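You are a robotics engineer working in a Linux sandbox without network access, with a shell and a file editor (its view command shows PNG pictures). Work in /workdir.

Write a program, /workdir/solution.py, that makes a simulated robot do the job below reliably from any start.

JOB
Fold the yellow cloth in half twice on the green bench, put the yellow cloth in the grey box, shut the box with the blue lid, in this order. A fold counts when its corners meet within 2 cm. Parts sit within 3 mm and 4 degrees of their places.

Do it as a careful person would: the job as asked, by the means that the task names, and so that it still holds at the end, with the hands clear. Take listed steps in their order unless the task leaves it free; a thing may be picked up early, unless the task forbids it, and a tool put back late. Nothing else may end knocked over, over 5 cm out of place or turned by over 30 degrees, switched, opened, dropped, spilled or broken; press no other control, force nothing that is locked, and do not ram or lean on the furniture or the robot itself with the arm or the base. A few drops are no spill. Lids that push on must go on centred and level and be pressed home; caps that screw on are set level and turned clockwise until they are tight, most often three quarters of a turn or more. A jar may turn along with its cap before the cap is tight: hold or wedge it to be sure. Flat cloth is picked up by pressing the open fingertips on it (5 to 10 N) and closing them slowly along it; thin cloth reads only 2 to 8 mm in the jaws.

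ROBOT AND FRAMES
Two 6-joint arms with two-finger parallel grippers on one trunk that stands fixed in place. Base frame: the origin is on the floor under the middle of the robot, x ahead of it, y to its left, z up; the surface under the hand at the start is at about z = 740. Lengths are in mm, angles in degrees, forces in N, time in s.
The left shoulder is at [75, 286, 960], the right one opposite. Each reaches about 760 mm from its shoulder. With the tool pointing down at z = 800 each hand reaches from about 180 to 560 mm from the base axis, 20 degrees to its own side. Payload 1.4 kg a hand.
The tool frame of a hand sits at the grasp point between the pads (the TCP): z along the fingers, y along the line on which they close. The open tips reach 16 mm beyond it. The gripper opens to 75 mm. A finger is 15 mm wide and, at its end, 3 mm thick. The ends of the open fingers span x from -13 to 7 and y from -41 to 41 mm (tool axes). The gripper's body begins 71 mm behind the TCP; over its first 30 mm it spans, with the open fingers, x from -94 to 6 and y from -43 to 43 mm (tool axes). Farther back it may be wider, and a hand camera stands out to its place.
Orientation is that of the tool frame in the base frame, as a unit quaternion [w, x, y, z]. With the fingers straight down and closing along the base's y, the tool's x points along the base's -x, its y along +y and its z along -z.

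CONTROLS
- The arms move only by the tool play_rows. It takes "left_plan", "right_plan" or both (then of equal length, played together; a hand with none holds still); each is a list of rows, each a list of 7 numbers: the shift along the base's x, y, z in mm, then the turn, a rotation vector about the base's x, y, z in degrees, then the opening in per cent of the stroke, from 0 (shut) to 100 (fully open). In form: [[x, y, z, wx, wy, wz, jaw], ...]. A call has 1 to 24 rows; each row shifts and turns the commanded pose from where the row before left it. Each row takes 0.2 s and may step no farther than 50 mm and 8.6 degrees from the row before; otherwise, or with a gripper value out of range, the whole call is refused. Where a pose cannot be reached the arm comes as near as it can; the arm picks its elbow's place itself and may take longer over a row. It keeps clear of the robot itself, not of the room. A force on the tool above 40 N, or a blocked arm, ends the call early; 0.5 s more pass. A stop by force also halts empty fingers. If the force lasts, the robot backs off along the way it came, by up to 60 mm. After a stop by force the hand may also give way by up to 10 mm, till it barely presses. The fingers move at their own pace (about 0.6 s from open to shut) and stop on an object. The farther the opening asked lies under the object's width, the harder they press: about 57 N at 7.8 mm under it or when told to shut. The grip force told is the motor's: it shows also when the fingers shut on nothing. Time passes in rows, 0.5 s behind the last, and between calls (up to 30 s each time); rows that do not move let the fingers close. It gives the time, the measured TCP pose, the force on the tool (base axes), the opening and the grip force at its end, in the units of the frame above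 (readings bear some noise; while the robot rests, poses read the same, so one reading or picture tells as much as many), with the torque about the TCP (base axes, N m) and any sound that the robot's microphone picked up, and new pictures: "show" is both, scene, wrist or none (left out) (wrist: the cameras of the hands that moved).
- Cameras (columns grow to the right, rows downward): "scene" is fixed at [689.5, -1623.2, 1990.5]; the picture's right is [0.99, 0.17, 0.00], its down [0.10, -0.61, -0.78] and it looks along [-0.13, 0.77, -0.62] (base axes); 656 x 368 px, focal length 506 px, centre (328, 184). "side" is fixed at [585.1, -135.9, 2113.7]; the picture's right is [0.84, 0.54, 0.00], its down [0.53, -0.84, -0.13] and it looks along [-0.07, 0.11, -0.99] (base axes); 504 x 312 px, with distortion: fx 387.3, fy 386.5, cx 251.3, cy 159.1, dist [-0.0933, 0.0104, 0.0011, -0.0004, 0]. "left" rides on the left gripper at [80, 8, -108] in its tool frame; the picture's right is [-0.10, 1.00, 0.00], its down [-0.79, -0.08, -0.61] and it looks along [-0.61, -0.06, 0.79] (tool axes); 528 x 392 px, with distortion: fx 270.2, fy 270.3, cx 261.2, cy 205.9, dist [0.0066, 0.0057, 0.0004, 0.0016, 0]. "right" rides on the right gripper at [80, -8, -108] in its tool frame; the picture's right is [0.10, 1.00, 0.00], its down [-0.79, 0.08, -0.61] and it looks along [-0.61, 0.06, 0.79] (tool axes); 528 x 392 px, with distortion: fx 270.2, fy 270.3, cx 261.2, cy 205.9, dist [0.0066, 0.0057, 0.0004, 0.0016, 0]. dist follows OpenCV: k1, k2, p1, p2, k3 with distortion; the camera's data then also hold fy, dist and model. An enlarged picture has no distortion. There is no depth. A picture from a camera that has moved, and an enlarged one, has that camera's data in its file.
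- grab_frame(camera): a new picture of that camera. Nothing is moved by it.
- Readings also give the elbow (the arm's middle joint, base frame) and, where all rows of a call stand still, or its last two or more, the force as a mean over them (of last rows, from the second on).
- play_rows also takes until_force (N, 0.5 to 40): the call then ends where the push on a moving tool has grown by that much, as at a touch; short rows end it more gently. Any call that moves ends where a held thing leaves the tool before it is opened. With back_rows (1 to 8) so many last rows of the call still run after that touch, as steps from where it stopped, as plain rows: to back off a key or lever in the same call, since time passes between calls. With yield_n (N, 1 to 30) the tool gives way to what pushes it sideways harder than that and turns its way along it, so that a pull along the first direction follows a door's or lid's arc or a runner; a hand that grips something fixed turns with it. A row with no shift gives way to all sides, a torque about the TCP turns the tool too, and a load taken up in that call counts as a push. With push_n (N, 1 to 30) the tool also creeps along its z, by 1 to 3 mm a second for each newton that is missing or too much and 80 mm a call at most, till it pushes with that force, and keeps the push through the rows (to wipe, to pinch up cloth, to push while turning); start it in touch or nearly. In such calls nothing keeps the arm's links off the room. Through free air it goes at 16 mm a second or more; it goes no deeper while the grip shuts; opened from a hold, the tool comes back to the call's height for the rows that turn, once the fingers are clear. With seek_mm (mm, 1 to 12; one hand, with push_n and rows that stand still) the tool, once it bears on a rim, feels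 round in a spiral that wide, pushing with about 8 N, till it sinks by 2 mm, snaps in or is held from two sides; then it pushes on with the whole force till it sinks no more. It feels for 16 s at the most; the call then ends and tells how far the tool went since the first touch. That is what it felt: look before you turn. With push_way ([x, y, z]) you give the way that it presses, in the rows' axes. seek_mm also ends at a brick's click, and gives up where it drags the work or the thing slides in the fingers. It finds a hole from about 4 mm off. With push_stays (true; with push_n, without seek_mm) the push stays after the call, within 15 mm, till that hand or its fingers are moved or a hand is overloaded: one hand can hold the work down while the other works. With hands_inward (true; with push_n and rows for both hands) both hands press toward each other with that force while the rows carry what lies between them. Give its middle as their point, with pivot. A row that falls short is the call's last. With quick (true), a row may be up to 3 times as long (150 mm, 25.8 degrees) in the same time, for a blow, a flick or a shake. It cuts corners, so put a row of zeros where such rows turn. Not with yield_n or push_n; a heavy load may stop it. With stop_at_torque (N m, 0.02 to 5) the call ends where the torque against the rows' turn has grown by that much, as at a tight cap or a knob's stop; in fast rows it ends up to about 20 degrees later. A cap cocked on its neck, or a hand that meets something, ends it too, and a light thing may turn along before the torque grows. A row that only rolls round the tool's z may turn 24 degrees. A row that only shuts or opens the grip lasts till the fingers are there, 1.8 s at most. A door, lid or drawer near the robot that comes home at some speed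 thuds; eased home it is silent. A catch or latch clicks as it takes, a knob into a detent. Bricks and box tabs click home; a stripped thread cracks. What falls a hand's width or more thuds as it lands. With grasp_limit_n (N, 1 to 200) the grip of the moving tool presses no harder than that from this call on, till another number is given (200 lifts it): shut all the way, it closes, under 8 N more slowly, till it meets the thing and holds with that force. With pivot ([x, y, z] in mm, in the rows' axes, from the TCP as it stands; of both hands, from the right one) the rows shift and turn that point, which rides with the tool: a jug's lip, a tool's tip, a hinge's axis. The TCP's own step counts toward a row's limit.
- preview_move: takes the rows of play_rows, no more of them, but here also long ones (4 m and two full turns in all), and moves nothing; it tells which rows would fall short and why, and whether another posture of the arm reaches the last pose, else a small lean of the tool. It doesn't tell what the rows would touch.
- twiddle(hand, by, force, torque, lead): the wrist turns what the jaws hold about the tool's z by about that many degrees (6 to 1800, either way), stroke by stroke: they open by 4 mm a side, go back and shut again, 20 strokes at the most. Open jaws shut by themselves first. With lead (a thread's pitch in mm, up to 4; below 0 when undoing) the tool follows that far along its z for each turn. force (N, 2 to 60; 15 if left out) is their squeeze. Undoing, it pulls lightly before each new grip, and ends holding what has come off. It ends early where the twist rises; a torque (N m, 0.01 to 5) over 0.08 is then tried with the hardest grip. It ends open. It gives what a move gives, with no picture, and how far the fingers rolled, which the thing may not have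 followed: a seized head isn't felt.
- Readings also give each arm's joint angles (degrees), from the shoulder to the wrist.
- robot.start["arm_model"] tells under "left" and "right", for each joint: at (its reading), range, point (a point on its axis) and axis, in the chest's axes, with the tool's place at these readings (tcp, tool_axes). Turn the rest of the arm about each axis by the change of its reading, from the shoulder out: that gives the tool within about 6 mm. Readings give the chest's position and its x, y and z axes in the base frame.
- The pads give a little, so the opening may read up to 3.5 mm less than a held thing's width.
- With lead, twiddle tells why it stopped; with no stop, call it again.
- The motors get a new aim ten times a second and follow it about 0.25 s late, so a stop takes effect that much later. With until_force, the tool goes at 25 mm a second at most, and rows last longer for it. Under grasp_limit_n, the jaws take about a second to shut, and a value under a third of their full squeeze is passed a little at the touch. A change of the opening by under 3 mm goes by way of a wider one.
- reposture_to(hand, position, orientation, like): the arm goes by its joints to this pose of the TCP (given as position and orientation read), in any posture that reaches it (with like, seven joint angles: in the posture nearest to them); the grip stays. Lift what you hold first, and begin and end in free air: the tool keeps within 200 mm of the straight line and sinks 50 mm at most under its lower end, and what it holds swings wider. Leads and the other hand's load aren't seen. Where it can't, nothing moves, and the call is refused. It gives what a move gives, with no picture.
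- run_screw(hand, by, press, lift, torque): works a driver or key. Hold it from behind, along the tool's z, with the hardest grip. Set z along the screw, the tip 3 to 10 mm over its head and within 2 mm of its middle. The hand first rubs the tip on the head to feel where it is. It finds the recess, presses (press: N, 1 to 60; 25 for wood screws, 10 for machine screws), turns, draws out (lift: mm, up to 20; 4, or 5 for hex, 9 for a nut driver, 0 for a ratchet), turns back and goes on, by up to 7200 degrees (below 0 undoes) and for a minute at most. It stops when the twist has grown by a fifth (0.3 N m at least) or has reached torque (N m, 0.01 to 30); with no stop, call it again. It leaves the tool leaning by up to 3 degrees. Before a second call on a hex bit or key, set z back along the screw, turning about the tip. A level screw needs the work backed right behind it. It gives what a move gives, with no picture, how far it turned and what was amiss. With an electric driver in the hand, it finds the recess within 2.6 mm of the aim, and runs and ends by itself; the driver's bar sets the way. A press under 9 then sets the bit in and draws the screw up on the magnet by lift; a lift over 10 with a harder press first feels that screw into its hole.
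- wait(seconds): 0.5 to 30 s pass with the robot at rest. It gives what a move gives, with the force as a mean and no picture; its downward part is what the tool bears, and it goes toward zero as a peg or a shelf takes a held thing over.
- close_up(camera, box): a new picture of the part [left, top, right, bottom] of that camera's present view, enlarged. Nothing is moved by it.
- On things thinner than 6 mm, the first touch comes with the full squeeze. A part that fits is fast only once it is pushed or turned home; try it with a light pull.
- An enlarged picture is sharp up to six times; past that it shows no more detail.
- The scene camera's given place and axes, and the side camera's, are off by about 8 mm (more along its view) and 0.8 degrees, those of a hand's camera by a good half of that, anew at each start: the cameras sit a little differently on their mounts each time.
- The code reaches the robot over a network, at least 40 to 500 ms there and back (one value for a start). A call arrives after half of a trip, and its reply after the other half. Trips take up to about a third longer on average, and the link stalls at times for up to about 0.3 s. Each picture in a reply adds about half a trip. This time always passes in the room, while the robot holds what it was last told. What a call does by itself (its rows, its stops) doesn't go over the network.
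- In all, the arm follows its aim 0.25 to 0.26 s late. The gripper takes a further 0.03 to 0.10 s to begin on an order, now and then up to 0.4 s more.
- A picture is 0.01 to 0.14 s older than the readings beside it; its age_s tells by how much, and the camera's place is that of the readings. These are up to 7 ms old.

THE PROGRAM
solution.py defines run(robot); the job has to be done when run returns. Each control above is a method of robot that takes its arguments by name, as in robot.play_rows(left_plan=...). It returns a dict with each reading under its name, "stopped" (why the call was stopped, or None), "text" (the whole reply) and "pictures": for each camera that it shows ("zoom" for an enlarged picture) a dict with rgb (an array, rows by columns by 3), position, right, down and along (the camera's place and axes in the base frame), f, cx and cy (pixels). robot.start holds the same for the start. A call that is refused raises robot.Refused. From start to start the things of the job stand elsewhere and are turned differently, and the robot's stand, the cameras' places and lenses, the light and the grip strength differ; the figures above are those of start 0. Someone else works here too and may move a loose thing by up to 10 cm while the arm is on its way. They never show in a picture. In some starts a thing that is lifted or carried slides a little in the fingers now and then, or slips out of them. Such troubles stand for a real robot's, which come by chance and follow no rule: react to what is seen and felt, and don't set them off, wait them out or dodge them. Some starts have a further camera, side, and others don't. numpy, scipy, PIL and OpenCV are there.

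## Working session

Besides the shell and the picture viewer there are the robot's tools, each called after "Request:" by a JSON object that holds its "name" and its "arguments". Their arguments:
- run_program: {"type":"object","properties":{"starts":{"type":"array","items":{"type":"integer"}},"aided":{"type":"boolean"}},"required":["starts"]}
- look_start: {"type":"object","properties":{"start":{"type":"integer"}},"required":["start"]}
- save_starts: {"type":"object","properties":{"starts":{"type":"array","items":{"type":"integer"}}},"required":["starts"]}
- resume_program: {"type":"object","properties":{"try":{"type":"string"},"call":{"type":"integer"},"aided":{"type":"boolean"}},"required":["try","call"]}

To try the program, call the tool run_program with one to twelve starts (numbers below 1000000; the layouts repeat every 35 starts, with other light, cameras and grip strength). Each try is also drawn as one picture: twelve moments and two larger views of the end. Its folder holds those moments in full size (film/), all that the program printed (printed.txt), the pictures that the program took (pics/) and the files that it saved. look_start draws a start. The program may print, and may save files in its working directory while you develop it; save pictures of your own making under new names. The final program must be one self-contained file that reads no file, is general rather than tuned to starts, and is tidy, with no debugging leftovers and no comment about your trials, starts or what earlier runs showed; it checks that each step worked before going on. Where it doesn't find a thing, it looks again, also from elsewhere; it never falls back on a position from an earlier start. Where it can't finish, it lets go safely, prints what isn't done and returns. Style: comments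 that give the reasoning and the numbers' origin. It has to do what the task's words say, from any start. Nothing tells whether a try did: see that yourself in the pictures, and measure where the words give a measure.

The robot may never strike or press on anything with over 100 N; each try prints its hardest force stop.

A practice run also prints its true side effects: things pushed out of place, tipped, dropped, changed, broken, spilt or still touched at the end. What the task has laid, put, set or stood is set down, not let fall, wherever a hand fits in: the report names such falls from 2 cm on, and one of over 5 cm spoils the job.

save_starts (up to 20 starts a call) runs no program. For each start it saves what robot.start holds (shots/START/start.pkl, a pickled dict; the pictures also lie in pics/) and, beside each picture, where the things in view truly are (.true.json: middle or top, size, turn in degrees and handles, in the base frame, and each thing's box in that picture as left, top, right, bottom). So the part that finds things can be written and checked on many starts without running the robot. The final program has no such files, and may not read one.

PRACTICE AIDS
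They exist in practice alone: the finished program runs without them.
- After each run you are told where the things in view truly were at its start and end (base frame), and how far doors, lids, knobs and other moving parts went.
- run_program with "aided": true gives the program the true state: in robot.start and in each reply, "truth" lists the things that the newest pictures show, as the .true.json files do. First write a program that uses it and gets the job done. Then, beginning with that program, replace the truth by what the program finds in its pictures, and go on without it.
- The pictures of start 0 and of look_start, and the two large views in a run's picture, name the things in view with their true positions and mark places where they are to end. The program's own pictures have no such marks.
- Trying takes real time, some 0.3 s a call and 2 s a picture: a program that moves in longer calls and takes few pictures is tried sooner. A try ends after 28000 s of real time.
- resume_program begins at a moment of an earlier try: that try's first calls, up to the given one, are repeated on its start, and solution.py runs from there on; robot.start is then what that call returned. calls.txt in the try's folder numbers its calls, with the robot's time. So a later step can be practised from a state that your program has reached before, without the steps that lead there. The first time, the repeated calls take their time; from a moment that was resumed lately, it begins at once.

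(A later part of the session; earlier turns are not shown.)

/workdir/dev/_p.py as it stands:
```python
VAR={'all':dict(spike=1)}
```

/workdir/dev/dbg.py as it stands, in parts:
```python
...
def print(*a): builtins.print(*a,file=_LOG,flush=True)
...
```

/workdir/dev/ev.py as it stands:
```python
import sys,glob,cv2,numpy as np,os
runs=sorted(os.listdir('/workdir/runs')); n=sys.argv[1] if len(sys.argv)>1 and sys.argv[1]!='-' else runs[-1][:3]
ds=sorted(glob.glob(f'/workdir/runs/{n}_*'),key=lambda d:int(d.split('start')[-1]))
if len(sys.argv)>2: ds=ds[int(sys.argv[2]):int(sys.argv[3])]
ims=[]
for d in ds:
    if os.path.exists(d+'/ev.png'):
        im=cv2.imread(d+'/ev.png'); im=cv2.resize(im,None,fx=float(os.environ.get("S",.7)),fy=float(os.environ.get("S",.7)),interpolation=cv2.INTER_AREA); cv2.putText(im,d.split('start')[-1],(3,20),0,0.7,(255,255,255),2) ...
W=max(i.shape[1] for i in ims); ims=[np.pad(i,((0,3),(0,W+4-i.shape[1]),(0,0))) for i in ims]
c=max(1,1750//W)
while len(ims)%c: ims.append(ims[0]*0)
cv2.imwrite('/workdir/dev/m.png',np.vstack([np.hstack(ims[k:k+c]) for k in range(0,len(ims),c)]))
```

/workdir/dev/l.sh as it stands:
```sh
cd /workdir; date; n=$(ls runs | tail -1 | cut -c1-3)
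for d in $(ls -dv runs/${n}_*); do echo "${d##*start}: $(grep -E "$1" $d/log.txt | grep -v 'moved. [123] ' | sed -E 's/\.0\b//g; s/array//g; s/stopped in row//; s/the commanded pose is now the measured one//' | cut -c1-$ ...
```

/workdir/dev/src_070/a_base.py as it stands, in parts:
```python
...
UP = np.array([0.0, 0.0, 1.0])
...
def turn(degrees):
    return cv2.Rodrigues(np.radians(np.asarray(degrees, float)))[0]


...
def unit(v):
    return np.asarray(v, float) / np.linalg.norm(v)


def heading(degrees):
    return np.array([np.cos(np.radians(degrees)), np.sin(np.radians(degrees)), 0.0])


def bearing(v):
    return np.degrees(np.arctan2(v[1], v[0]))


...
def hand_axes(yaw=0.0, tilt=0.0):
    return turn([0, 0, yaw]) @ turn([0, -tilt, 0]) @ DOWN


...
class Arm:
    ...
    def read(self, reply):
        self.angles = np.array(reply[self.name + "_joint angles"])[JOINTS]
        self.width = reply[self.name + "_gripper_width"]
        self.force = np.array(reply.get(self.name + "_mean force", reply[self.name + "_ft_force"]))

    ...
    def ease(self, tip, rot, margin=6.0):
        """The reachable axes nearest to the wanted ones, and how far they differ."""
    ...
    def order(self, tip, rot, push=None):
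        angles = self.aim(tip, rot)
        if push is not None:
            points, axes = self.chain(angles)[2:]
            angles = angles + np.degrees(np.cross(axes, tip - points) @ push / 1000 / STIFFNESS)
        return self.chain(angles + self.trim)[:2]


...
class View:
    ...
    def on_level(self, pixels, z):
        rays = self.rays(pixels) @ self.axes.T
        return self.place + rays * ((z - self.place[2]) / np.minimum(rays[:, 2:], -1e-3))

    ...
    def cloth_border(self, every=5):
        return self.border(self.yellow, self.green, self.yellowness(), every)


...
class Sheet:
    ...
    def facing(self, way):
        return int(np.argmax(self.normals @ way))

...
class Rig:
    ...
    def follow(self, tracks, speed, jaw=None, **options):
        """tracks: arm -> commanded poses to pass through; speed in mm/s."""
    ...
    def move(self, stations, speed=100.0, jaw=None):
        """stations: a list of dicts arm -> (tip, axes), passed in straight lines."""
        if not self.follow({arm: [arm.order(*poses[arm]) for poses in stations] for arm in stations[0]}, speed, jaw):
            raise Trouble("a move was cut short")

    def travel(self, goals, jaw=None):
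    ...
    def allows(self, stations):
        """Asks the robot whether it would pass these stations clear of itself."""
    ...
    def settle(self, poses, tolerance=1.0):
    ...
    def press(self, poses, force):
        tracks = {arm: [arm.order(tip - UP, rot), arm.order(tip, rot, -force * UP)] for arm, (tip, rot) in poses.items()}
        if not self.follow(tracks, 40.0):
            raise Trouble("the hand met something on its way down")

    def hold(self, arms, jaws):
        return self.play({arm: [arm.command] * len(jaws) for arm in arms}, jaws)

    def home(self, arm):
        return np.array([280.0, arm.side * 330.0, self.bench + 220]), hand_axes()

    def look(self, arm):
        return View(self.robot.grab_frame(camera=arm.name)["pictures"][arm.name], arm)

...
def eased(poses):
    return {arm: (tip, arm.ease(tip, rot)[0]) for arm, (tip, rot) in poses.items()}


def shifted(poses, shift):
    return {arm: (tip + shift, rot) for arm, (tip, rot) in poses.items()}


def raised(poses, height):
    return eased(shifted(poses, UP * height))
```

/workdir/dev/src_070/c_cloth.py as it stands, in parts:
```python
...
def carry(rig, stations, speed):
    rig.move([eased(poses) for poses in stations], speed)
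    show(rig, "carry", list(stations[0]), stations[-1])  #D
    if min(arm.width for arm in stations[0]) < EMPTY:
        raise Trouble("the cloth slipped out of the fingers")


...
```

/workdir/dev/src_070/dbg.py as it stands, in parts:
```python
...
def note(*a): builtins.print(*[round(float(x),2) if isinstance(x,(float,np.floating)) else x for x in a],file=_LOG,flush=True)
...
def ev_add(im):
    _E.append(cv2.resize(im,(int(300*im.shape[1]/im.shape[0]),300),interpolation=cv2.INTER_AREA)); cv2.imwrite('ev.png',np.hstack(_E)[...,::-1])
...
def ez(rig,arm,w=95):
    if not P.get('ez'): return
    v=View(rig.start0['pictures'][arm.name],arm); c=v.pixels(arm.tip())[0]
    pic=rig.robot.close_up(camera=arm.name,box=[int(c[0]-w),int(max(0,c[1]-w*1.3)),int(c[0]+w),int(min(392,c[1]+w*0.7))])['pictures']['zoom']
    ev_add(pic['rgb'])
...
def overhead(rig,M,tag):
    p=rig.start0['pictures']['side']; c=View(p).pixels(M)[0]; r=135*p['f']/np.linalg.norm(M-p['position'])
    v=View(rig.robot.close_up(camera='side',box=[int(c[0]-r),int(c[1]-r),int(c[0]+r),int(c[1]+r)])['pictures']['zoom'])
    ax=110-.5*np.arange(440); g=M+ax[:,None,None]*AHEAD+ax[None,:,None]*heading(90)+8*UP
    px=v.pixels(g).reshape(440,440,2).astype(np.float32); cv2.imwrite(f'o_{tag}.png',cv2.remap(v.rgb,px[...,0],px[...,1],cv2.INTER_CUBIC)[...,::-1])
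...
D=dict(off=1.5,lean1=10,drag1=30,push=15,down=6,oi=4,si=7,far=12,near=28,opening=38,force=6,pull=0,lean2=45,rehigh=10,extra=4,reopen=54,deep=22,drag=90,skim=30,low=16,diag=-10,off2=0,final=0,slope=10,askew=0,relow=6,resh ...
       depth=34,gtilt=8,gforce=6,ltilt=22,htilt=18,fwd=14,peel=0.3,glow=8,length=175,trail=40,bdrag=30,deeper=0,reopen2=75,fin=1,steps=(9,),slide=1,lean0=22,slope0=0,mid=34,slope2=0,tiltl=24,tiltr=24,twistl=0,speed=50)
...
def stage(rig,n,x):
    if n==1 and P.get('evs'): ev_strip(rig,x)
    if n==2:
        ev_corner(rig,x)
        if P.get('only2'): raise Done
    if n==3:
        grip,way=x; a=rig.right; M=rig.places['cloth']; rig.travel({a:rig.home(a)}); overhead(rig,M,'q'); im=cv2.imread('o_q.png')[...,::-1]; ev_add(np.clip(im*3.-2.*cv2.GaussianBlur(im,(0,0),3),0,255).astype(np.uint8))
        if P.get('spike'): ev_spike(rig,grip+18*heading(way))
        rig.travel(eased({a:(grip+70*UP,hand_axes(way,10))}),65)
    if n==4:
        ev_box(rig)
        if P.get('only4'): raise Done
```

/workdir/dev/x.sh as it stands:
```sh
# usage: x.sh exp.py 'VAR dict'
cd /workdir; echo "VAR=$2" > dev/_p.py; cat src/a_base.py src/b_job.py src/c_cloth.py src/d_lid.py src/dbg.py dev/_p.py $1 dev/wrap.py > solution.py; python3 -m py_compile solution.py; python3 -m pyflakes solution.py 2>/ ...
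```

```bash
cd /workdir && grep -n "" runs/070_start3/log.txt | cut -c1-160 | sed -n 1,60p; head -5 runs/070_start3/calls.txt; cat > solution.py <<E
def run(robot):
    for c in ('scene','side','left'):
        print(c,[t for t in robot.grab_frame(camera=c).get('truth',[]) if 'cloth' in t['name']])
E
```

```text
1:cameras ['scene', 'side']
2:VAR {}
3:  [moved] 1 0 yellow cloth [392.0, 21.0, 741.0] 
4:  [moved] 1 0 blue lid [432.0, 356.0, 758.0] 54.0
5:  [moved] 1 0 grey box [400.0, -320.0, 762.0] -90.0
6:calibrate 740.39 [0.11, 0.13, 0.16, 0.12, 0.15, 0.13, 0.14, 0.13, 0.14, 0.16] 0.82 10
7:spot box 0.48 (array([ 396. , -312. ,  785.4]), 0.0)
8:spot lid 0.79 (array([432. , 356. , 749.4]), -36.0)
9:strip site 6.0 [400.   10.  740.4] -45
10:settled l 36.8 [388.2 159.1 748.1] err [-0.7 -0.2 -0.3] [-0.1 -0.   0.1] F [0.4 0.5 0.6] w 35.9
11:settled r 36.8 [ 380.5 -120.8  747.9] err [-0.5  0.2 -0.5] [ 0.1 -0.1  0.2] F [ 0.  -0.2  0.2] w 35.9
12:extent [128.0, None, 129.0, 129.0] [2.2, 2.3]
13:  [moved] 33 48.1 yellow cloth [387.0, 21.0, 819.0] 
14:carry l 48.1 [387.7 162.1 884. ] err [-0.8 -1.2 -3.7] [-0.2  0.1  0. ] F [ 2.1 -1.7 -0.1] w 2.2
15:carry r 48.1 [ 381.6 -123.2  883.4] err [-0.3  1.8 -4.3] [0.3 0.2 0.1] F [-0.8  0.5 -1.2] w 2.3
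16:  [moved] 34 51.8 yellow cloth [344.0, 115.0, 822.0] 
17:carry l 51.8 [437.8 211.6 894.7] err [-3.6 -3.3 -0.4] [-0.3  0.9 -0.5] F [-0.3 -0.7  0.1] w 2.2
18:carry r 51.8 [239.2  13.4 880.3] err [1.7 2.4 0.2] [-7.7  4.5  0.3] F [-0.4 -1.   0. ] w 2.3
19:  [moved] 35 57.5 yellow cloth [406.0, 13.0, 745.0] 
20:carry l 58.4 [539.2  70.3 754.9] err [-2.8 -1.7 -1.5] [-5.3 -7.9  5.7] F [ 2.6 -1.8 -0.6] w 2.2
21:carry r 58.4 [ 343.2 -128.5  757.1] err [5.2 3.5 0.7] [ 0.6 -1.2 -0. ] F [-1.2  0.4  0.5] w 2.3
22:spot box 0.14 (array([764. , -68. , 785.4]), -12.0)
23:spot lid 0.3 (array([432. , 352. , 749.4]), -36.0)
24:inspect [[252.0, -42.0], [350.0, -147.0], [562.0, 61.0], [463.0, 174.0]] [142.5 296.8 149.9 302.3]
25:packet site [440.   13.6 740.4] [0. 0. 0.]
26:settled l 72.3 [350.   66.1 766.6] err [ 0.  -0.6  0.2] [-0.1 -0.   0. ] F [-0.3  0.4 -0.1] w 37.8
27:settled r 72.3 [461.9 -46.6 765.2] err [ 0.2 -1.8 -1.2] [-0.3  0.1 -0.1] F [-5.1 -2.8  0.4] w 37.7
28:edge again left 1.8
29:edge again right 0.33
30:settled l 77.7 [360.1  57.5 750.3] err [ 1.8 -0.8 -0.1] [-0.  -0.3  0.2] F [ 1.2 -0.1 -0.6] w 37.8
31:extents [[137.0, 130.0], [134.0, None]] 3.1 1.7
32:settled l 90.9 [369.5  45.4 746.5] err [-0.8  0.5  0.1] [-0.1  0.   0.1] F [-1.5  1.1  2.4] w 53.6
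33:regrip [137.0, 119.0] 5.0 1.7
34:  [moved] 62 104.0 yellow cloth [414.0, 13.0, 826.0] 
35:carry l 104.0 [370.6  43.4 883.7] err [-0.4 -2.2 -1. ] [-0.5 -0.1 -0.4] F [ 1.3 -0.1 -0.1] w 5.0
36:carry r 104.0 [458.  -37.9 876.2] err [ 4.3 -1.1 -8.4] [ 2.1 -4.2 -0.9] F [ 3.3  1.4 -0.9] w 1.7
37:  [moved] 63 107.9 yellow cloth [624.0, 12.0, 834.0] 
38:carry l 107.9 [615.6  60.2 888.9] err [-0.1 -1.8  4.3] [-0.3 -0.3  0.3] F [-5.8  2.6 -0.5] w 4.8
39:carry r 107.9 [612.8 -57.7 881.5] err [-2.8 -3.  -3.2] [-0.5  0.7 -0. ] F [-8.5 -4.1 -3.2] w 1.7
40:  [moved] 64 113.5 yellow cloth [493.0, 24.0, 749.0] 
41:  [moved] 65 115.4 yellow cloth [443.0, 24.0, 747.0] 
42:carry l 115.4 [385.2  75.1 753.1] err [ 1.8  3.1 -3.3] [0.5 0.1 0.4] F [ 1.6 -0.3 -4.4] w 4.8
43:carry r 115.4 [385.2 -41.5 756.9] err [1.8 3.2 0.5] [0.9 0.  0.4] F [ 0.9  0.2 -1.9] w 1.7
44:spot box 0.22 (array([ 712. , -252. ,  785.4]), 24.000000000000004)
45:spot lid 0.19 (array([440. , 352. , 749.4]), -36.0)
46:inspect [[373.0, -35.0], [521.0, -50.0], [496.0, 114.0], [364.0, 90.0]] [148.  165.5 134.5 125.1]
47:spot box 0.72 (array([ 392. , -320. ,  785.4]), 0.0)
48:trace box [ 394.1 -322.1  782.9] [-0.2  0.4 -0.4] [42 57 52 61] 217 0.36
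49:in box 0 0 None
50:spot box 0.35 (array([ 720. , -244. ,  785.4]), 24.000000000000004)
51:spot lid 0.19 (array([440. , 356. , 749.4]), -36.0)
52:inspect [[373.0, -34.0], [520.0, -47.0], [495.0, 110.0], [365.0, 90.0]] [147.1 158.9 132.3 124.3]
53:settled r 157.9 [475.8  83.1 773.8] err [-0.7 -1.2 -1.6] [-0.2  0.2  0.1] F [1.  0.5 0.6] w 75.0
54:corner 53.82 [19.6 14.7  0. ] 10.0
55:settled r 162.5 [496.6  99.4 749.1] err [ 0.5  0.5 -0.3] [ 0. -0. -0.] F [-2.7 -2.2 -0.8] w 75.0
56:gather 2.3
57:settled r 188.9 [489.4  92.2 745.3] err [-2.  -0.3  2.9] [-0.1  0.3  0. ] F [ 0.3 -1.   3.1] w 74.8
58:  [moved] 100 197.7 yellow cloth [438.0, 37.0, 747.0] 
59:STOPPED 197.7 ['stopped in row 16 (right hand): the held thing left the tool; the commanded pose is now the measured one'] [14.4]
60:gather 4.1
1 0.2 s grab_frame
2 0.5 s grab_frame
3 3.1 s play_rows
4 4.0 s reposture_to
5 4.9 s reposture_to
```

Request:
{"name": "resume_program", "arguments": {"try": "070_start3", "call": 100, "aided": true}}

```text
start 3: the program ran to its end; ended at 172 s after 3 calls; force stops 0; side effects: none; picture: runs/071_start3/film.png
truly, at the start (base frame, mm): yellow cloth middle [392.0, 21.0, 741.0]; green bench top [549.0, 0.0, 740.0], turned -90.0 degrees; box top [400.0, -320.0, 744.0], turned -90.0 degrees; blue lid middle [432.0, 356.0, 758.0], turned 54.0 degrees; grey box middle [400.0, -320.0, 762.0], turned -90.0 degrees
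truly, at the end (base frame, mm): yellow cloth middle [473.0, -42.0, 753.0]; green bench top [549.0, 0.0, 740.0], turned -90.0 degrees; box top [400.0, -320.0, 744.0], turned -90.0 degrees; blue lid middle [432.0, 356.0, 758.0], turned 54.0 degrees; grey box middle [400.0, -320.0, 762.0], turned -90.0 degrees
scene [{'name': 'yellow cloth', 'centre': [473.0, -42.0, 753.0], 'corners': [[522.0, -153.0, 743.0], [589.0, -63.0, 741.0], [473.0, 67.0, 742.0], [370.0, -30.0, 758.0]], 'top_z': 773.0}]
side [{'name': 'yellow cloth', 'centre': [473.0, -42.0, 753.0], 'corners': [[522.0, -153.0, 743.0], [589.0, -63.0, 741.0], [473.0, 67.0, 742.0], [370.0, -30.0, 758.0]], 'top_z': 773.0}]
left [{'name': 'yellow cloth', 'centre': [473.0, -42.0, 753.0], 'corners': [[522.0, -153.0, 743.0], [589.0, -63.0, 741.0], [473.0, 67.0, 742.0], [370.0, -30.0, 758.0]], 'top_z': 773.0}]
```

```bash
cd /workdir && ls runs/071_start3/pics runs/071_start3/film; grep -h "cloth \[\[" -r runs/0[01]*/printed.txt runs/0[01]*/log.txt 2>/dev/null | head -12; python3 -c "
import cv2,glob
f=sorted(glob.glob('runs/071_start3/pics/*side.png'))[-1]; im=cv2.imread(f); cv2.imwrite('dev/m.png',cv2.resize(im,None,fx=2,fy=2,interpolation=cv2.INTER_CUBIC))"
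```

```text
runs/071_start3/film:
00_0s.png
01_14s.png
02_30s.png
03_47s.png
04_61s.png
05_74s.png
06_86s.png
07_104s.png
08_119s.png
09_143s.png
10_163s.png
11_172s.png

runs/071_start3/pics:
124_scene.json
124_scene.png
125_side.json
125_side.png
126_left.json
126_left.png
press cloth [[627.0, -227.0, 741.0], [637.0, 71.0, 741.0], [333.0, 90.0, 741.0], [323.0, -213.0, 741.0]] 743.0
pinch cloth [[637.0, -197.0, 749.0], [652.0, 46.0, 741.0], [354.0, 89.0, 741.0], [345.0, -214.0, 741.0]] 758.0
lift cloth [[581.0, -195.0, 748.0], [601.0, 49.0, 741.0], [351.0, 88.0, 742.0], [344.0, -214.0, 741.0]] 765.0
mid cloth [[463.0, -222.0, 748.0], [489.0, 77.0, 758.0], [351.0, 89.0, 742.0], [344.0, -214.0, 741.0]] 875.0
end cloth [[428.0, -217.0, 753.0], [450.0, 75.0, 752.0], [325.0, 85.0, 759.0], [305.0, -197.0, 774.0]] 794.0
up cloth [[435.0, -217.0, 743.0], [448.0, 75.0, 754.0], [328.0, 82.0, 741.0], [286.0, -207.0, 742.0]] 760.0
away cloth [[435.0, -217.0, 743.0], [448.0, 75.0, 754.0], [328.0, 82.0, 741.0], [286.0, -207.0, 742.0]] 760.0
f1lift cloth [[620.0, -229.0, 741.0], [630.0, 74.0, 741.0], [336.0, 91.0, 742.0], [324.0, -211.0, 741.0]] 748.0
f1start cloth [[620.0, -229.0, 741.0], [630.0, 74.0, 741.0], [336.0, 91.0, 742.0], [324.0, -211.0, 741.0]] 748.0
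f1laid cloth [[336.0, -217.0, 741.0], [621.0, -228.0, 741.0], [631.0, 75.0, 741.0], [333.0, 86.0, 742.0]] 758.0
f1 cloth [[356.0, -228.0, 741.0], [621.0, -228.0, 741.0], [632.0, 75.0, 741.0], [331.0, 74.0, 742.0]] 773.0
f1lift cloth [[458.0, -228.0, 765.0], [476.0, -221.0, 885.0], [481.0, 93.0, 781.0], [460.0, 74.0, 867.0]] 896.0
```

View /workdir/dev/m.png

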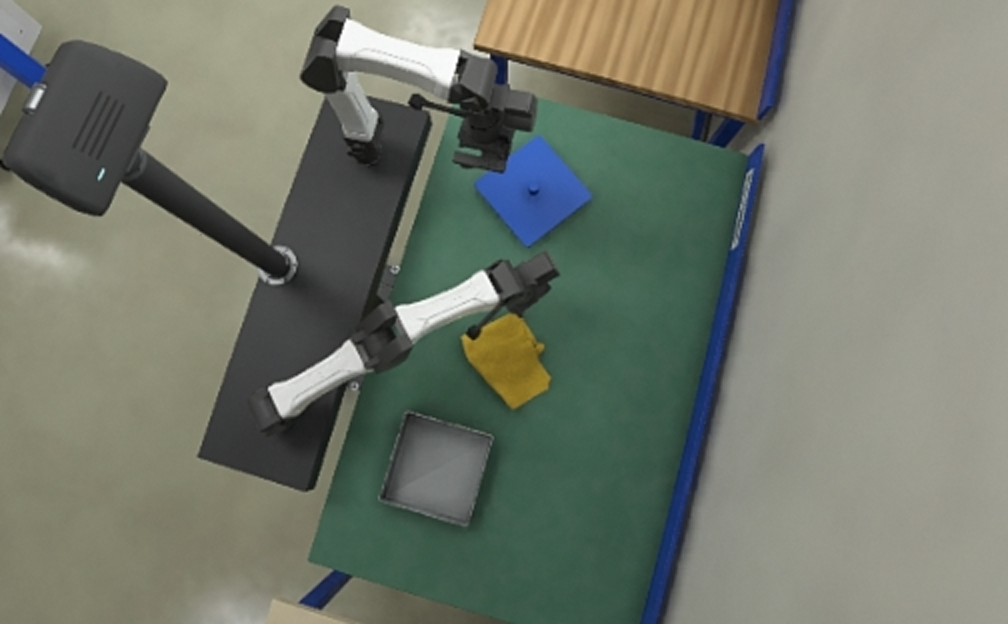

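```bash
cd /workdir && cat > dev/e.py <<'E'

def squeeze(rig, grips, opening, force=6):
    rig.move([shifted(grips, 9 * UP)], 60, opening)
    rig.settle(shifted(grips, 9 * UP))
    rig.press(grips, force)
    rig.hold(list(grips), list(np.linspace(opening, 0, 2 + int(opening / 4.5))[1:]) + [0, 0])
    for arm in grips: arm.trim = np.zeros(6)
    rig.move([grips], 60)
    note('squeeze', [(a.name, a.width) for a in grips])

def corner_at(view, corner, way):
    seen = view.on_level(view.cloth_border(1), corner[2] + 2) - corner
    seen = seen[np.linalg.norm(seen, axis=1) < 50]
    if len(seen) < 30: note('corner unseen', len(seen)); return corner
    c = corner + sum(np.percentile(seen @ side, 95) * side for side in (heading(way - 45), heading(way + 45)))
    note('corner', c - corner); return c

def fold_strip(rig, strip):
    L, R = rig.left, rig.right
    k = strip.facing(heading(135)); n = unit(strip.normals[k] - strip.normals[k - 2]); u = np.cross(UP, n)
    C, A, As, S = [strip.corners[(k + i) % 4] for i in range(4)]
    il, ir = unit(u - n), unit(u + n)
    def poses(C, S, h): return eased({L: (C + P['dl'] * il + h * UP, hand_axes(bearing(il), P['tl'])), R: (S + P['dr'] * ir + h * UP, hand_axes(bearing(-ir), P['tr']))})
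    op = min(75, 2 * P['dl'] + 24)
    rig.travel(shifted(poses(C + 20 * n, S - 20 * n, 80), 0), op)
    note('allows', rig.allows([poses(C, S, 30), poses(C, S, 1)]), [a.ease(*p)[1] for a, p in {R: (S + P['dr'] * ir, hand_axes(bearing(-ir), P['tr']))}.items()])
    rig.move([poses(C + 10 * n, S, 35)], 70); rig.settle(poses(C + 10 * n, S, 35), 2)
    S = corner_at(rig.look(R), S, bearing(-ir))
    g = poses(C, S, 1)
    squeeze(rig, {R: g[R]}, min(75, 2 * P['dr'] + 24)); ez(rig, R)
    gr = g[R][0] + P['give'] * n + 5 * UP, g[R][1]
    rig.move([eased({R: gr})], 40)
    C = corner_at(rig.look(L), C, bearing(-il))
    g = poses(C, S, 1); g[R] = eased({R: gr})[R]
    squeeze(rig, {L: g[L]}, op); ez(rig, L)
    across = np.cross(UP, heading(bearing(u)))   # axis of the flip
    def at(s, h, lean):
        return {a: (t * [1, 1, 0] + s * u + (rig.bench + h) * UP, turn(lean * across) @ r) for a, (t, r) in g.items()}
    if P['mode'] == 'flip':
        total = (A - C) @ u - 2 * P['dl'] * 0.707; r = total / 2
        path = [at(r - r * math.cos(t), 10 + P['arc'] * r * math.sin(t), P['flean'] * t / math.pi) for t in np.radians([15, 35, 60, 90, 120, 145, 165])] + [at(total + P['over'], P['rh'], P['flean'])]
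        note('allows', rig.allows([eased(p) for p in path]), [round(a.ease(*p)[1]) for a, p in path[-1].items()])
        carry(rig, path[:4], 70); ez(rig, L, 130); carry(rig, path[4:], 60); ez(rig, L)
        way = u; rig.places['cloth'] = strip.middle + 75 * u
    else:
        H = rig.size - P['dl'] * 0.707; b = P['back']
        carry(rig, [at(10, 40, 0), at(60, 150, 0), at(110, H + 15, 0), at(b - P['zdrag'], H + 15, 0)], 90); ez(rig, L, 130)
        r = rig.size / 2 - P['dl'] * 0.707
        carry(rig, [at(b - P['zdrag'] + 40, H - 20, 0), at(b + r + 15, r + 12, 0)], 60)
        carry(rig, [at(b + r * math.cos(t), 10 + P['arc'] * r * math.sin(t), 0) for t in np.radians([85, 60, 35, 15])][::1] + [at(b, P['rh'], 0)], 60); ez(rig, L)
        path = [at(b, P['rh'], 0)]; way = -u; rig.places['cloth'] = strip.middle + (b - 75) * u
    rig.hold(rig.arms, [5, 10, 16, 24])
    end = shifted(path[-1], P['iron'] * way)
    rig.follow({a: [a.order(*eased(end)[a]), a.order(*raised(end, 30)[a]), a.order(*raised(end, 80)[a])] for a in rig.arms}, 50, 40)
    rig.travel({a: rig.home(a) for a in rig.arms})
    overhead(rig, rig.places['cloth'], 'e'); im = cv2.imread('o_e.png')[..., ::-1]; ev_add(np.clip(im * 3. - 2. * cv2.GaussianBlur(im, (0, 0), 3), 0, 255).astype(np.uint8))
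    raise Done
D.update(dl=22,dr=22,tl=38,tr=28,give=10,arc=0.85,flean=20,over=0,rh=14,iron=25,back=60,zdrag=40,mode='flip',ez=1)
E
bash dev/x.sh dev/e.py "{0:dict(dl=16),1:dict(dl=22),2:dict(dl=28),3:dict(dl=22,mode='z'),5:dict(dl=28,mode='z'),9:dict(dl=16,mode='z')}"
```

```text
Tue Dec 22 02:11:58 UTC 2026
```

Request:
{"name": "run_program", "arguments": {"starts": [0,1,2,3,5,9], "aided": true}}

```text
start 0: the program ran to its end; ended at 198 s after 111 calls; force stops 0; side effects: none; picture: runs/072_start0/film.png
truly, at the start (base frame, mm): yellow cloth middle [379.0, -26.0, 741.0]; green bench top [549.0, 0.0, 740.0], turned -90.0 degrees; box top [400.0, -320.0, 744.0], turned -90.0 degrees; blue lid middle [392.0, 344.0, 758.0], turned -119.0 degrees; grey box middle [400.0, -320.0, 762.0], turned -90.0 degrees
truly, at the end (base frame, mm): yellow cloth middle [389.0, -10.0, 749.0]; green bench top [549.0, 0.0, 740.0], turned -90.0 degrees; box top [400.0, -320.0, 744.0], turned -90.0 degrees; blue lid middle [392.0, 344.0, 758.0], turned -119.0 degrees; grey box middle [400.0, -320.0, 762.0], turned -90.0 degrees
fold: the cloth slipped out of the fingers
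fold: the cloth lies crumpled
fold: the cloth lies crumpled
fold: the cloth lies crumpled
fold: the cloth lies crumpled
fold: the cloth lies crumpled
fold: the cloth lies crumpled
Not done: fold the cloth in half twice; put the cloth in the box; shut the box

start 1: the program ran to its end; ended at 122 s after 72 calls; force stops 0; side effects: none; picture: runs/072_start1/film.png
truly, at the start (base frame, mm): yellow cloth middle [479.0, -72.0, 741.0]; green bench top [599.0, -50.0, 740.0], turned -90.0 degrees; box top [450.0, -370.0, 744.0], turned -90.0 degrees; blue lid middle [436.0, 246.0, 758.0], turned 1.0 degrees; grey box middle [450.0, -370.0, 762.0], turned -90.0 degrees
truly, at the end (base frame, mm): yellow cloth middle [351.0, -118.0, 747.0]; green bench top [599.0, -50.0, 740.0], turned -90.0 degrees; box top [450.0, -370.0, 744.0], turned -90.0 degrees; blue lid middle [436.0, 246.0, 758.0], turned 1.0 degrees; grey box middle [450.0, -370.0, 762.0], turned -90.0 degrees

start 2: the program ran to its end; ended at 159 s after 105 calls; force stops 0; side effects: none; picture: runs/072_start2/film.png
truly, at the start (base frame, mm): yellow cloth middle [447.0, -26.0, 741.0]; green bench top [549.0, -50.0, 740.0], turned -90.0 degrees; box top [400.0, -370.0, 744.0], turned -90.0 degrees; blue lid middle [412.0, 326.0, 758.0], turned -103.0 degrees; grey box middle [400.0, -370.0, 762.0], turned -90.0 degrees
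truly, at the end (base frame, mm): yellow cloth middle [388.0, 1.0, 747.0]; green bench top [549.0, -50.0, 740.0], turned -90.0 degrees; box top [400.0, -370.0, 744.0], turned -90.0 degrees; blue lid middle [412.0, 326.0, 758.0], turned -103.0 degrees; grey box middle [400.0, -370.0, 762.0], turned -90.0 degrees
fold: the cloth slipped out of the fingers
fold: the cloth lies crumpled
fold: the cloth lies crumpled
fold: the cloth lies crumpled
fold: the cloth lies crumpled
fold: the cloth lies crumpled
fold: the cloth lies crumpled
Not done: fold the cloth in half twice; put the cloth in the box; shut the box

start 3: the program ran to its end; ended at 150 s after 76 calls; force stops 0; side effects: none; picture: runs/072_start3/film.png
truly, at the start (base frame, mm): yellow cloth middle [392.0, 21.0, 741.0]; green bench top [549.0, 0.0, 740.0], turned -90.0 degrees; box top [400.0, -320.0, 744.0], turned -90.0 degrees; blue lid middle [432.0, 356.0, 758.0], turned 54.0 degrees; grey box middle [400.0, -320.0, 762.0], turned -90.0 degrees
truly, at the end (base frame, mm): yellow cloth middle [455.0, 37.0, 753.0]; green bench top [549.0, 0.0, 740.0], turned -90.0 degrees; box top [400.0, -320.0, 744.0], turned -90.0 degrees; blue lid middle [432.0, 356.0, 758.0], turned 54.0 degrees; grey box middle [400.0, -320.0, 762.0], turned -90.0 degrees

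start 5: the program ran to its end; ended at 607 s after 271 calls; force stops 0; side effects: none; picture: runs/072_start5/film.png
truly, at the start (base frame, mm): yellow cloth middle [485.0, -31.0, 741.0]; green bench top [649.0, 0.0, 740.0], turned -90.0 degrees; box top [500.0, -320.0, 744.0], turned -90.0 degrees; blue lid middle [489.0, 315.0, 758.0], turned -133.0 degrees; grey box middle [500.0, -320.0, 762.0], turned -90.0 degrees
truly, at the end (base frame, mm): yellow cloth middle [486.0, 93.0, 753.0]; green bench top [649.0, 0.0, 740.0], turned -90.0 degrees; box top [500.0, -320.0, 744.0], turned -90.0 degrees; blue lid middle [490.0, 317.0, 758.0], turned -132.0 degrees; grey box middle [500.0, -320.0, 762.0], turned -90.0 degrees
fold: the cloth slipped out of the fingers
stow: the hand met something on its way down
stow: the hand met something on its way down
stow: the hand met something on its way down
stow: the hand met something on its way down
stow: the hand met something on its way down
stow: the hand met something on its way down
Not done: put the cloth in the box; shut the box

start 9: the program ran to its end; ended at 143 s after 75 calls; force stops 0; side effects: none; picture: runs/072_start9/film.png
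truly, at the start (base frame, mm): yellow cloth middle [396.0, -46.0, 741.0]; green bench top [549.0, 0.0, 740.0], turned -90.0 degrees; box top [400.0, -320.0, 744.0], turned -90.0 degrees; blue lid middle [459.0, 301.0, 758.0], turned -161.0 degrees; grey box middle [400.0, -320.0, 762.0], turned -90.0 degrees
truly, at the end (base frame, mm): yellow cloth middle [449.0, -17.0, 751.0]; green bench top [549.0, 0.0, 740.0], turned -90.0 degrees; box top [400.0, -320.0, 744.0], turned -90.0 degrees; blue lid middle [459.0, 301.0, 758.0], turned -161.0 degrees; grey box middle [400.0, -320.0, 762.0], turned -90.0 degrees
```

```bash
cd /workdir && W=90 bash dev/l.sh 'TROUBLE|^extent|squeeze|allows|corner|STOPPED|preview'; S=.9 python3 dev/ev.py -
```

```text
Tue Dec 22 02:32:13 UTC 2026
0: extent [128, 131, 131, 131] [2.2, 2.1]|allows True [10]|corner [27.2 -0.8  0. ]|squeeze [('right', 0)]|corner [11.3 -7.4  0. ]|squeeze [('left', 2.4)]|allows True [0, 0]|TROUBLE fold the cloth slipped out of the fingers|TROUBLE fold the cloth lies crumpled|TROUBLE fold the cloth lies crumpled|TROUBLE fold the cloth lies crumpled|TROUBLE fold the cloth lies crumpled|TROUBLE fold the cloth lies crumpled|TROUBLE fold the cloth lies crumpled|
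1: extent [128, 129, 131, 131] [2, 2.2]|allows True [0]|corner [19.9 -1.2  0. ]|squeeze [('right', 1.9)]|corner [ 8.1 -7.8  0. ]|squeeze [('left', 3.2)]|allows True [0, 0]|TROUBLE crash Done() ['run:1367', 'persist:1354', 'fold:1096', 'fold_strip:1715']|
2: extent [126, 127, 131, 132] [2, 2.1]|allows True [5]|corner [28.5  0.6  0. ]|squeeze [('right', 0)]|corner [ 8.4 -5.7  0. ]|squeeze [('left', 3.1)]|allows True [0, 0]|TROUBLE fold the cloth slipped out of the fingers|TROUBLE fold the cloth lies crumpled|TROUBLE fold the cloth lies crumpled|TROUBLE fold the cloth lies crumpled|TROUBLE fold the cloth lies crumpled|TROUBLE fold the cloth lies crumpled|TROUBLE fold the cloth lies crumpled|
3: extent [129, 130, 130, 129] [2.1, 1.8]|allows True [5]|corner [24.7  6.   0. ]|squeeze [('right', 1.5)]|corner [ 8.5 -6.8  0. ]|squeeze [('left', 3.1)]|TROUBLE crash Done() ['run:1367', 'persist:1354', 'fold:1096', 'fold_strip:1715']|
5: extent [127, 129, 130, 132] [2.2, 2.1]|allows True [10]|corner [35.6  9.3  0. ]|squeeze [('right', 0)]|corner [ 0.8 -0.4  0. ]|squeeze [('left', 2.4)]|TROUBLE fold the cloth slipped out of the fingers|corner 35.66 [52.1 30.6  0. ] 30|STOPPED 258.6 [' 11 (right hand): the arm was blocked (hand on something outside); the com|TROUBLE stow the hand met something on its way down|corner 36.22 [49.1 34.8  0. ] 30|STOPPED 317.6 [' 11 (right hand): the arm was blocked (hand on something outside); the com|TROUBLE stow the hand met something on its way down|corner 41.7 [39.9 42.9  0. ] 30|STOPPED 416.6 [' 11 (right hand): the arm was blocked (hand on something outside); the com|TROUBLE stow the hand met something on its way down|corner 69.23 [33.  40.3  0. ] 30|STOPPED 454.2 [' 11 (right hand): the arm was blocked (hand on something outside); the com|TROUBLE stow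 the hand met something on its way down|corner 38.71 [42.1 38.1  0. ] 30|STOPPED 542.2 [' 21 (right hand): the arm was blocked (hand on something outside); the com|STOPPED 556.5 [' 11 (right hand): the arm was blocked (hand on something outside); the com|TROUBLE stow the hand met something on its way down|corner 70.59 [31.9 35.8  0. ] 30|STOPPED 594.1 [' 11 (right hand): the arm was blocked (hand on something outside); the com|TROUBLE stow the hand met something on its way down|
9: extent [131, 130, None, None] [3.5, 2.5]|allows True [5]|corner [21.7  3.7  0. ]|STOPPED 78.3 [' 14 (right hand): the held thing left the tool; '] [9]|squeeze [('right', 2)]|corner [17.2 -4.4  0. ]|squeeze [('left', 1.7)]|TROUBLE crash Done() ['run:1367', 'persist:1354', 'fold:1096', 'fold_strip:1715']|
```

View /workdir/dev/m.png

```text
read_image /workdir/dev/m.png failed: ret.returncode=1, ret.stderr=b'convert: the picture is 4683x1638 pixels; each side may be at most 4096\n'
```

```bash
cd /workdir && sed -i 's/ims.append(im)$/ims.append(im[:,:int(os.environ.get("X",1900))])/' dev/ev.py && S=.7 X=1300 python3 dev/ev.py -
```

```text
(no output)
```

View /workdir/dev/m.png

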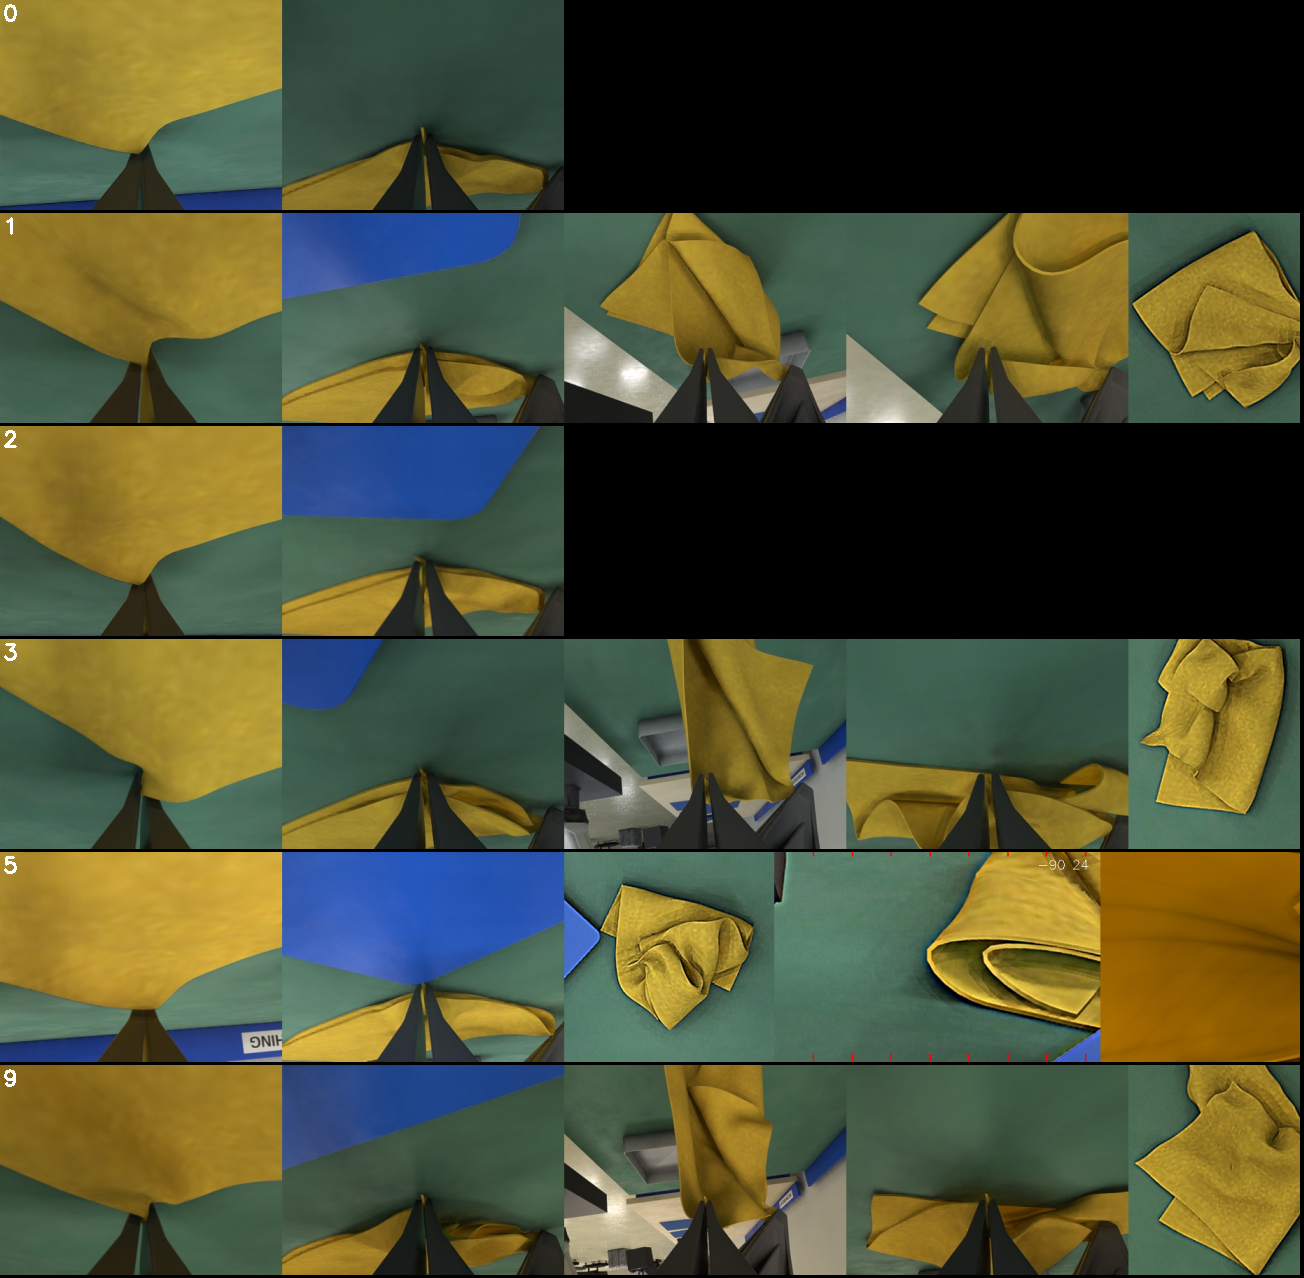

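```bash
cd /workdir && python3 - <<'E'
s=open('dev/e.py').read()
s=s[:s.index('def fold_strip')]
s+='''
def let_go(rig): raise Done
def fold_strip(rig, strip):
    L, R = rig.left, rig.right
    k = strip.facing(heading(135)); n = unit(strip.normals[k] - strip.normals[k - 2]); u = np.cross(UP, n)
    C = strip.corners[k]; il = unit(u - n)
    def g(C, h): return eased({L: (C + P['dl'] * il + h * UP, hand_axes(bearing(il), P['tl']))})
    pin = eased({R: (C + P['pd'] * il + 2 * UP, hand_axes(bearing(-il), 40))})
    rig.travel({**g(C, 70), **raised(shifted(pin, 20 * il), 70)}, 75)
    rig.move([g(C, 35)], 70); rig.settle(g(C, 35), 2)
    C = corner_at(rig.look(L), C, bearing(-il))
    rig.hold([R], [60, 40, 30])
    note('allows', rig.allows([{**g(C, 1), **pin}]))
    if P['pin']:
        rig.move([shifted(pin, 20 * UP), shifted(pin, 6 * UP)], 60); rig.press(pin, 5)
    G = g(C, 1)
    squeeze(rig, G, 75); ez(rig, L)
    rig.move([shifted(G, 45 * UP + 25 * il)], 40); ez(rig, L, 130); note('lifted', L.width)
    raise Done
D.update(dl=22,tl=38,pd=110,pin=0,ez=1)
'''
open('dev/e.py','w').write(s)
E
sed -i "s/        if P.get('only2'): raise Done/        if P.get('only2'): raise Done/" src/dbg.py
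cat > dev/wrap.py <<'E'

_run=run
def run(robot):
    import traceback
    try: _run(robot)
    except Done: pass
    except BaseException as e: note('TROUBLE crash',repr(e),[f'{f.name}:{f.lineno}' for f in traceback.extract_tb(e.__traceback__)][1:])
E
bash dev/x.sh dev/e.py "{n:dict(pin=i%2,dl=(20,27,34)[i//2%3],tl=(15,38)[i//6]) for i,n in enumerate([0,1,2,3,4,5,7,8,9,10,12,13])}"
```

```text
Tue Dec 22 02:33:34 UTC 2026
```

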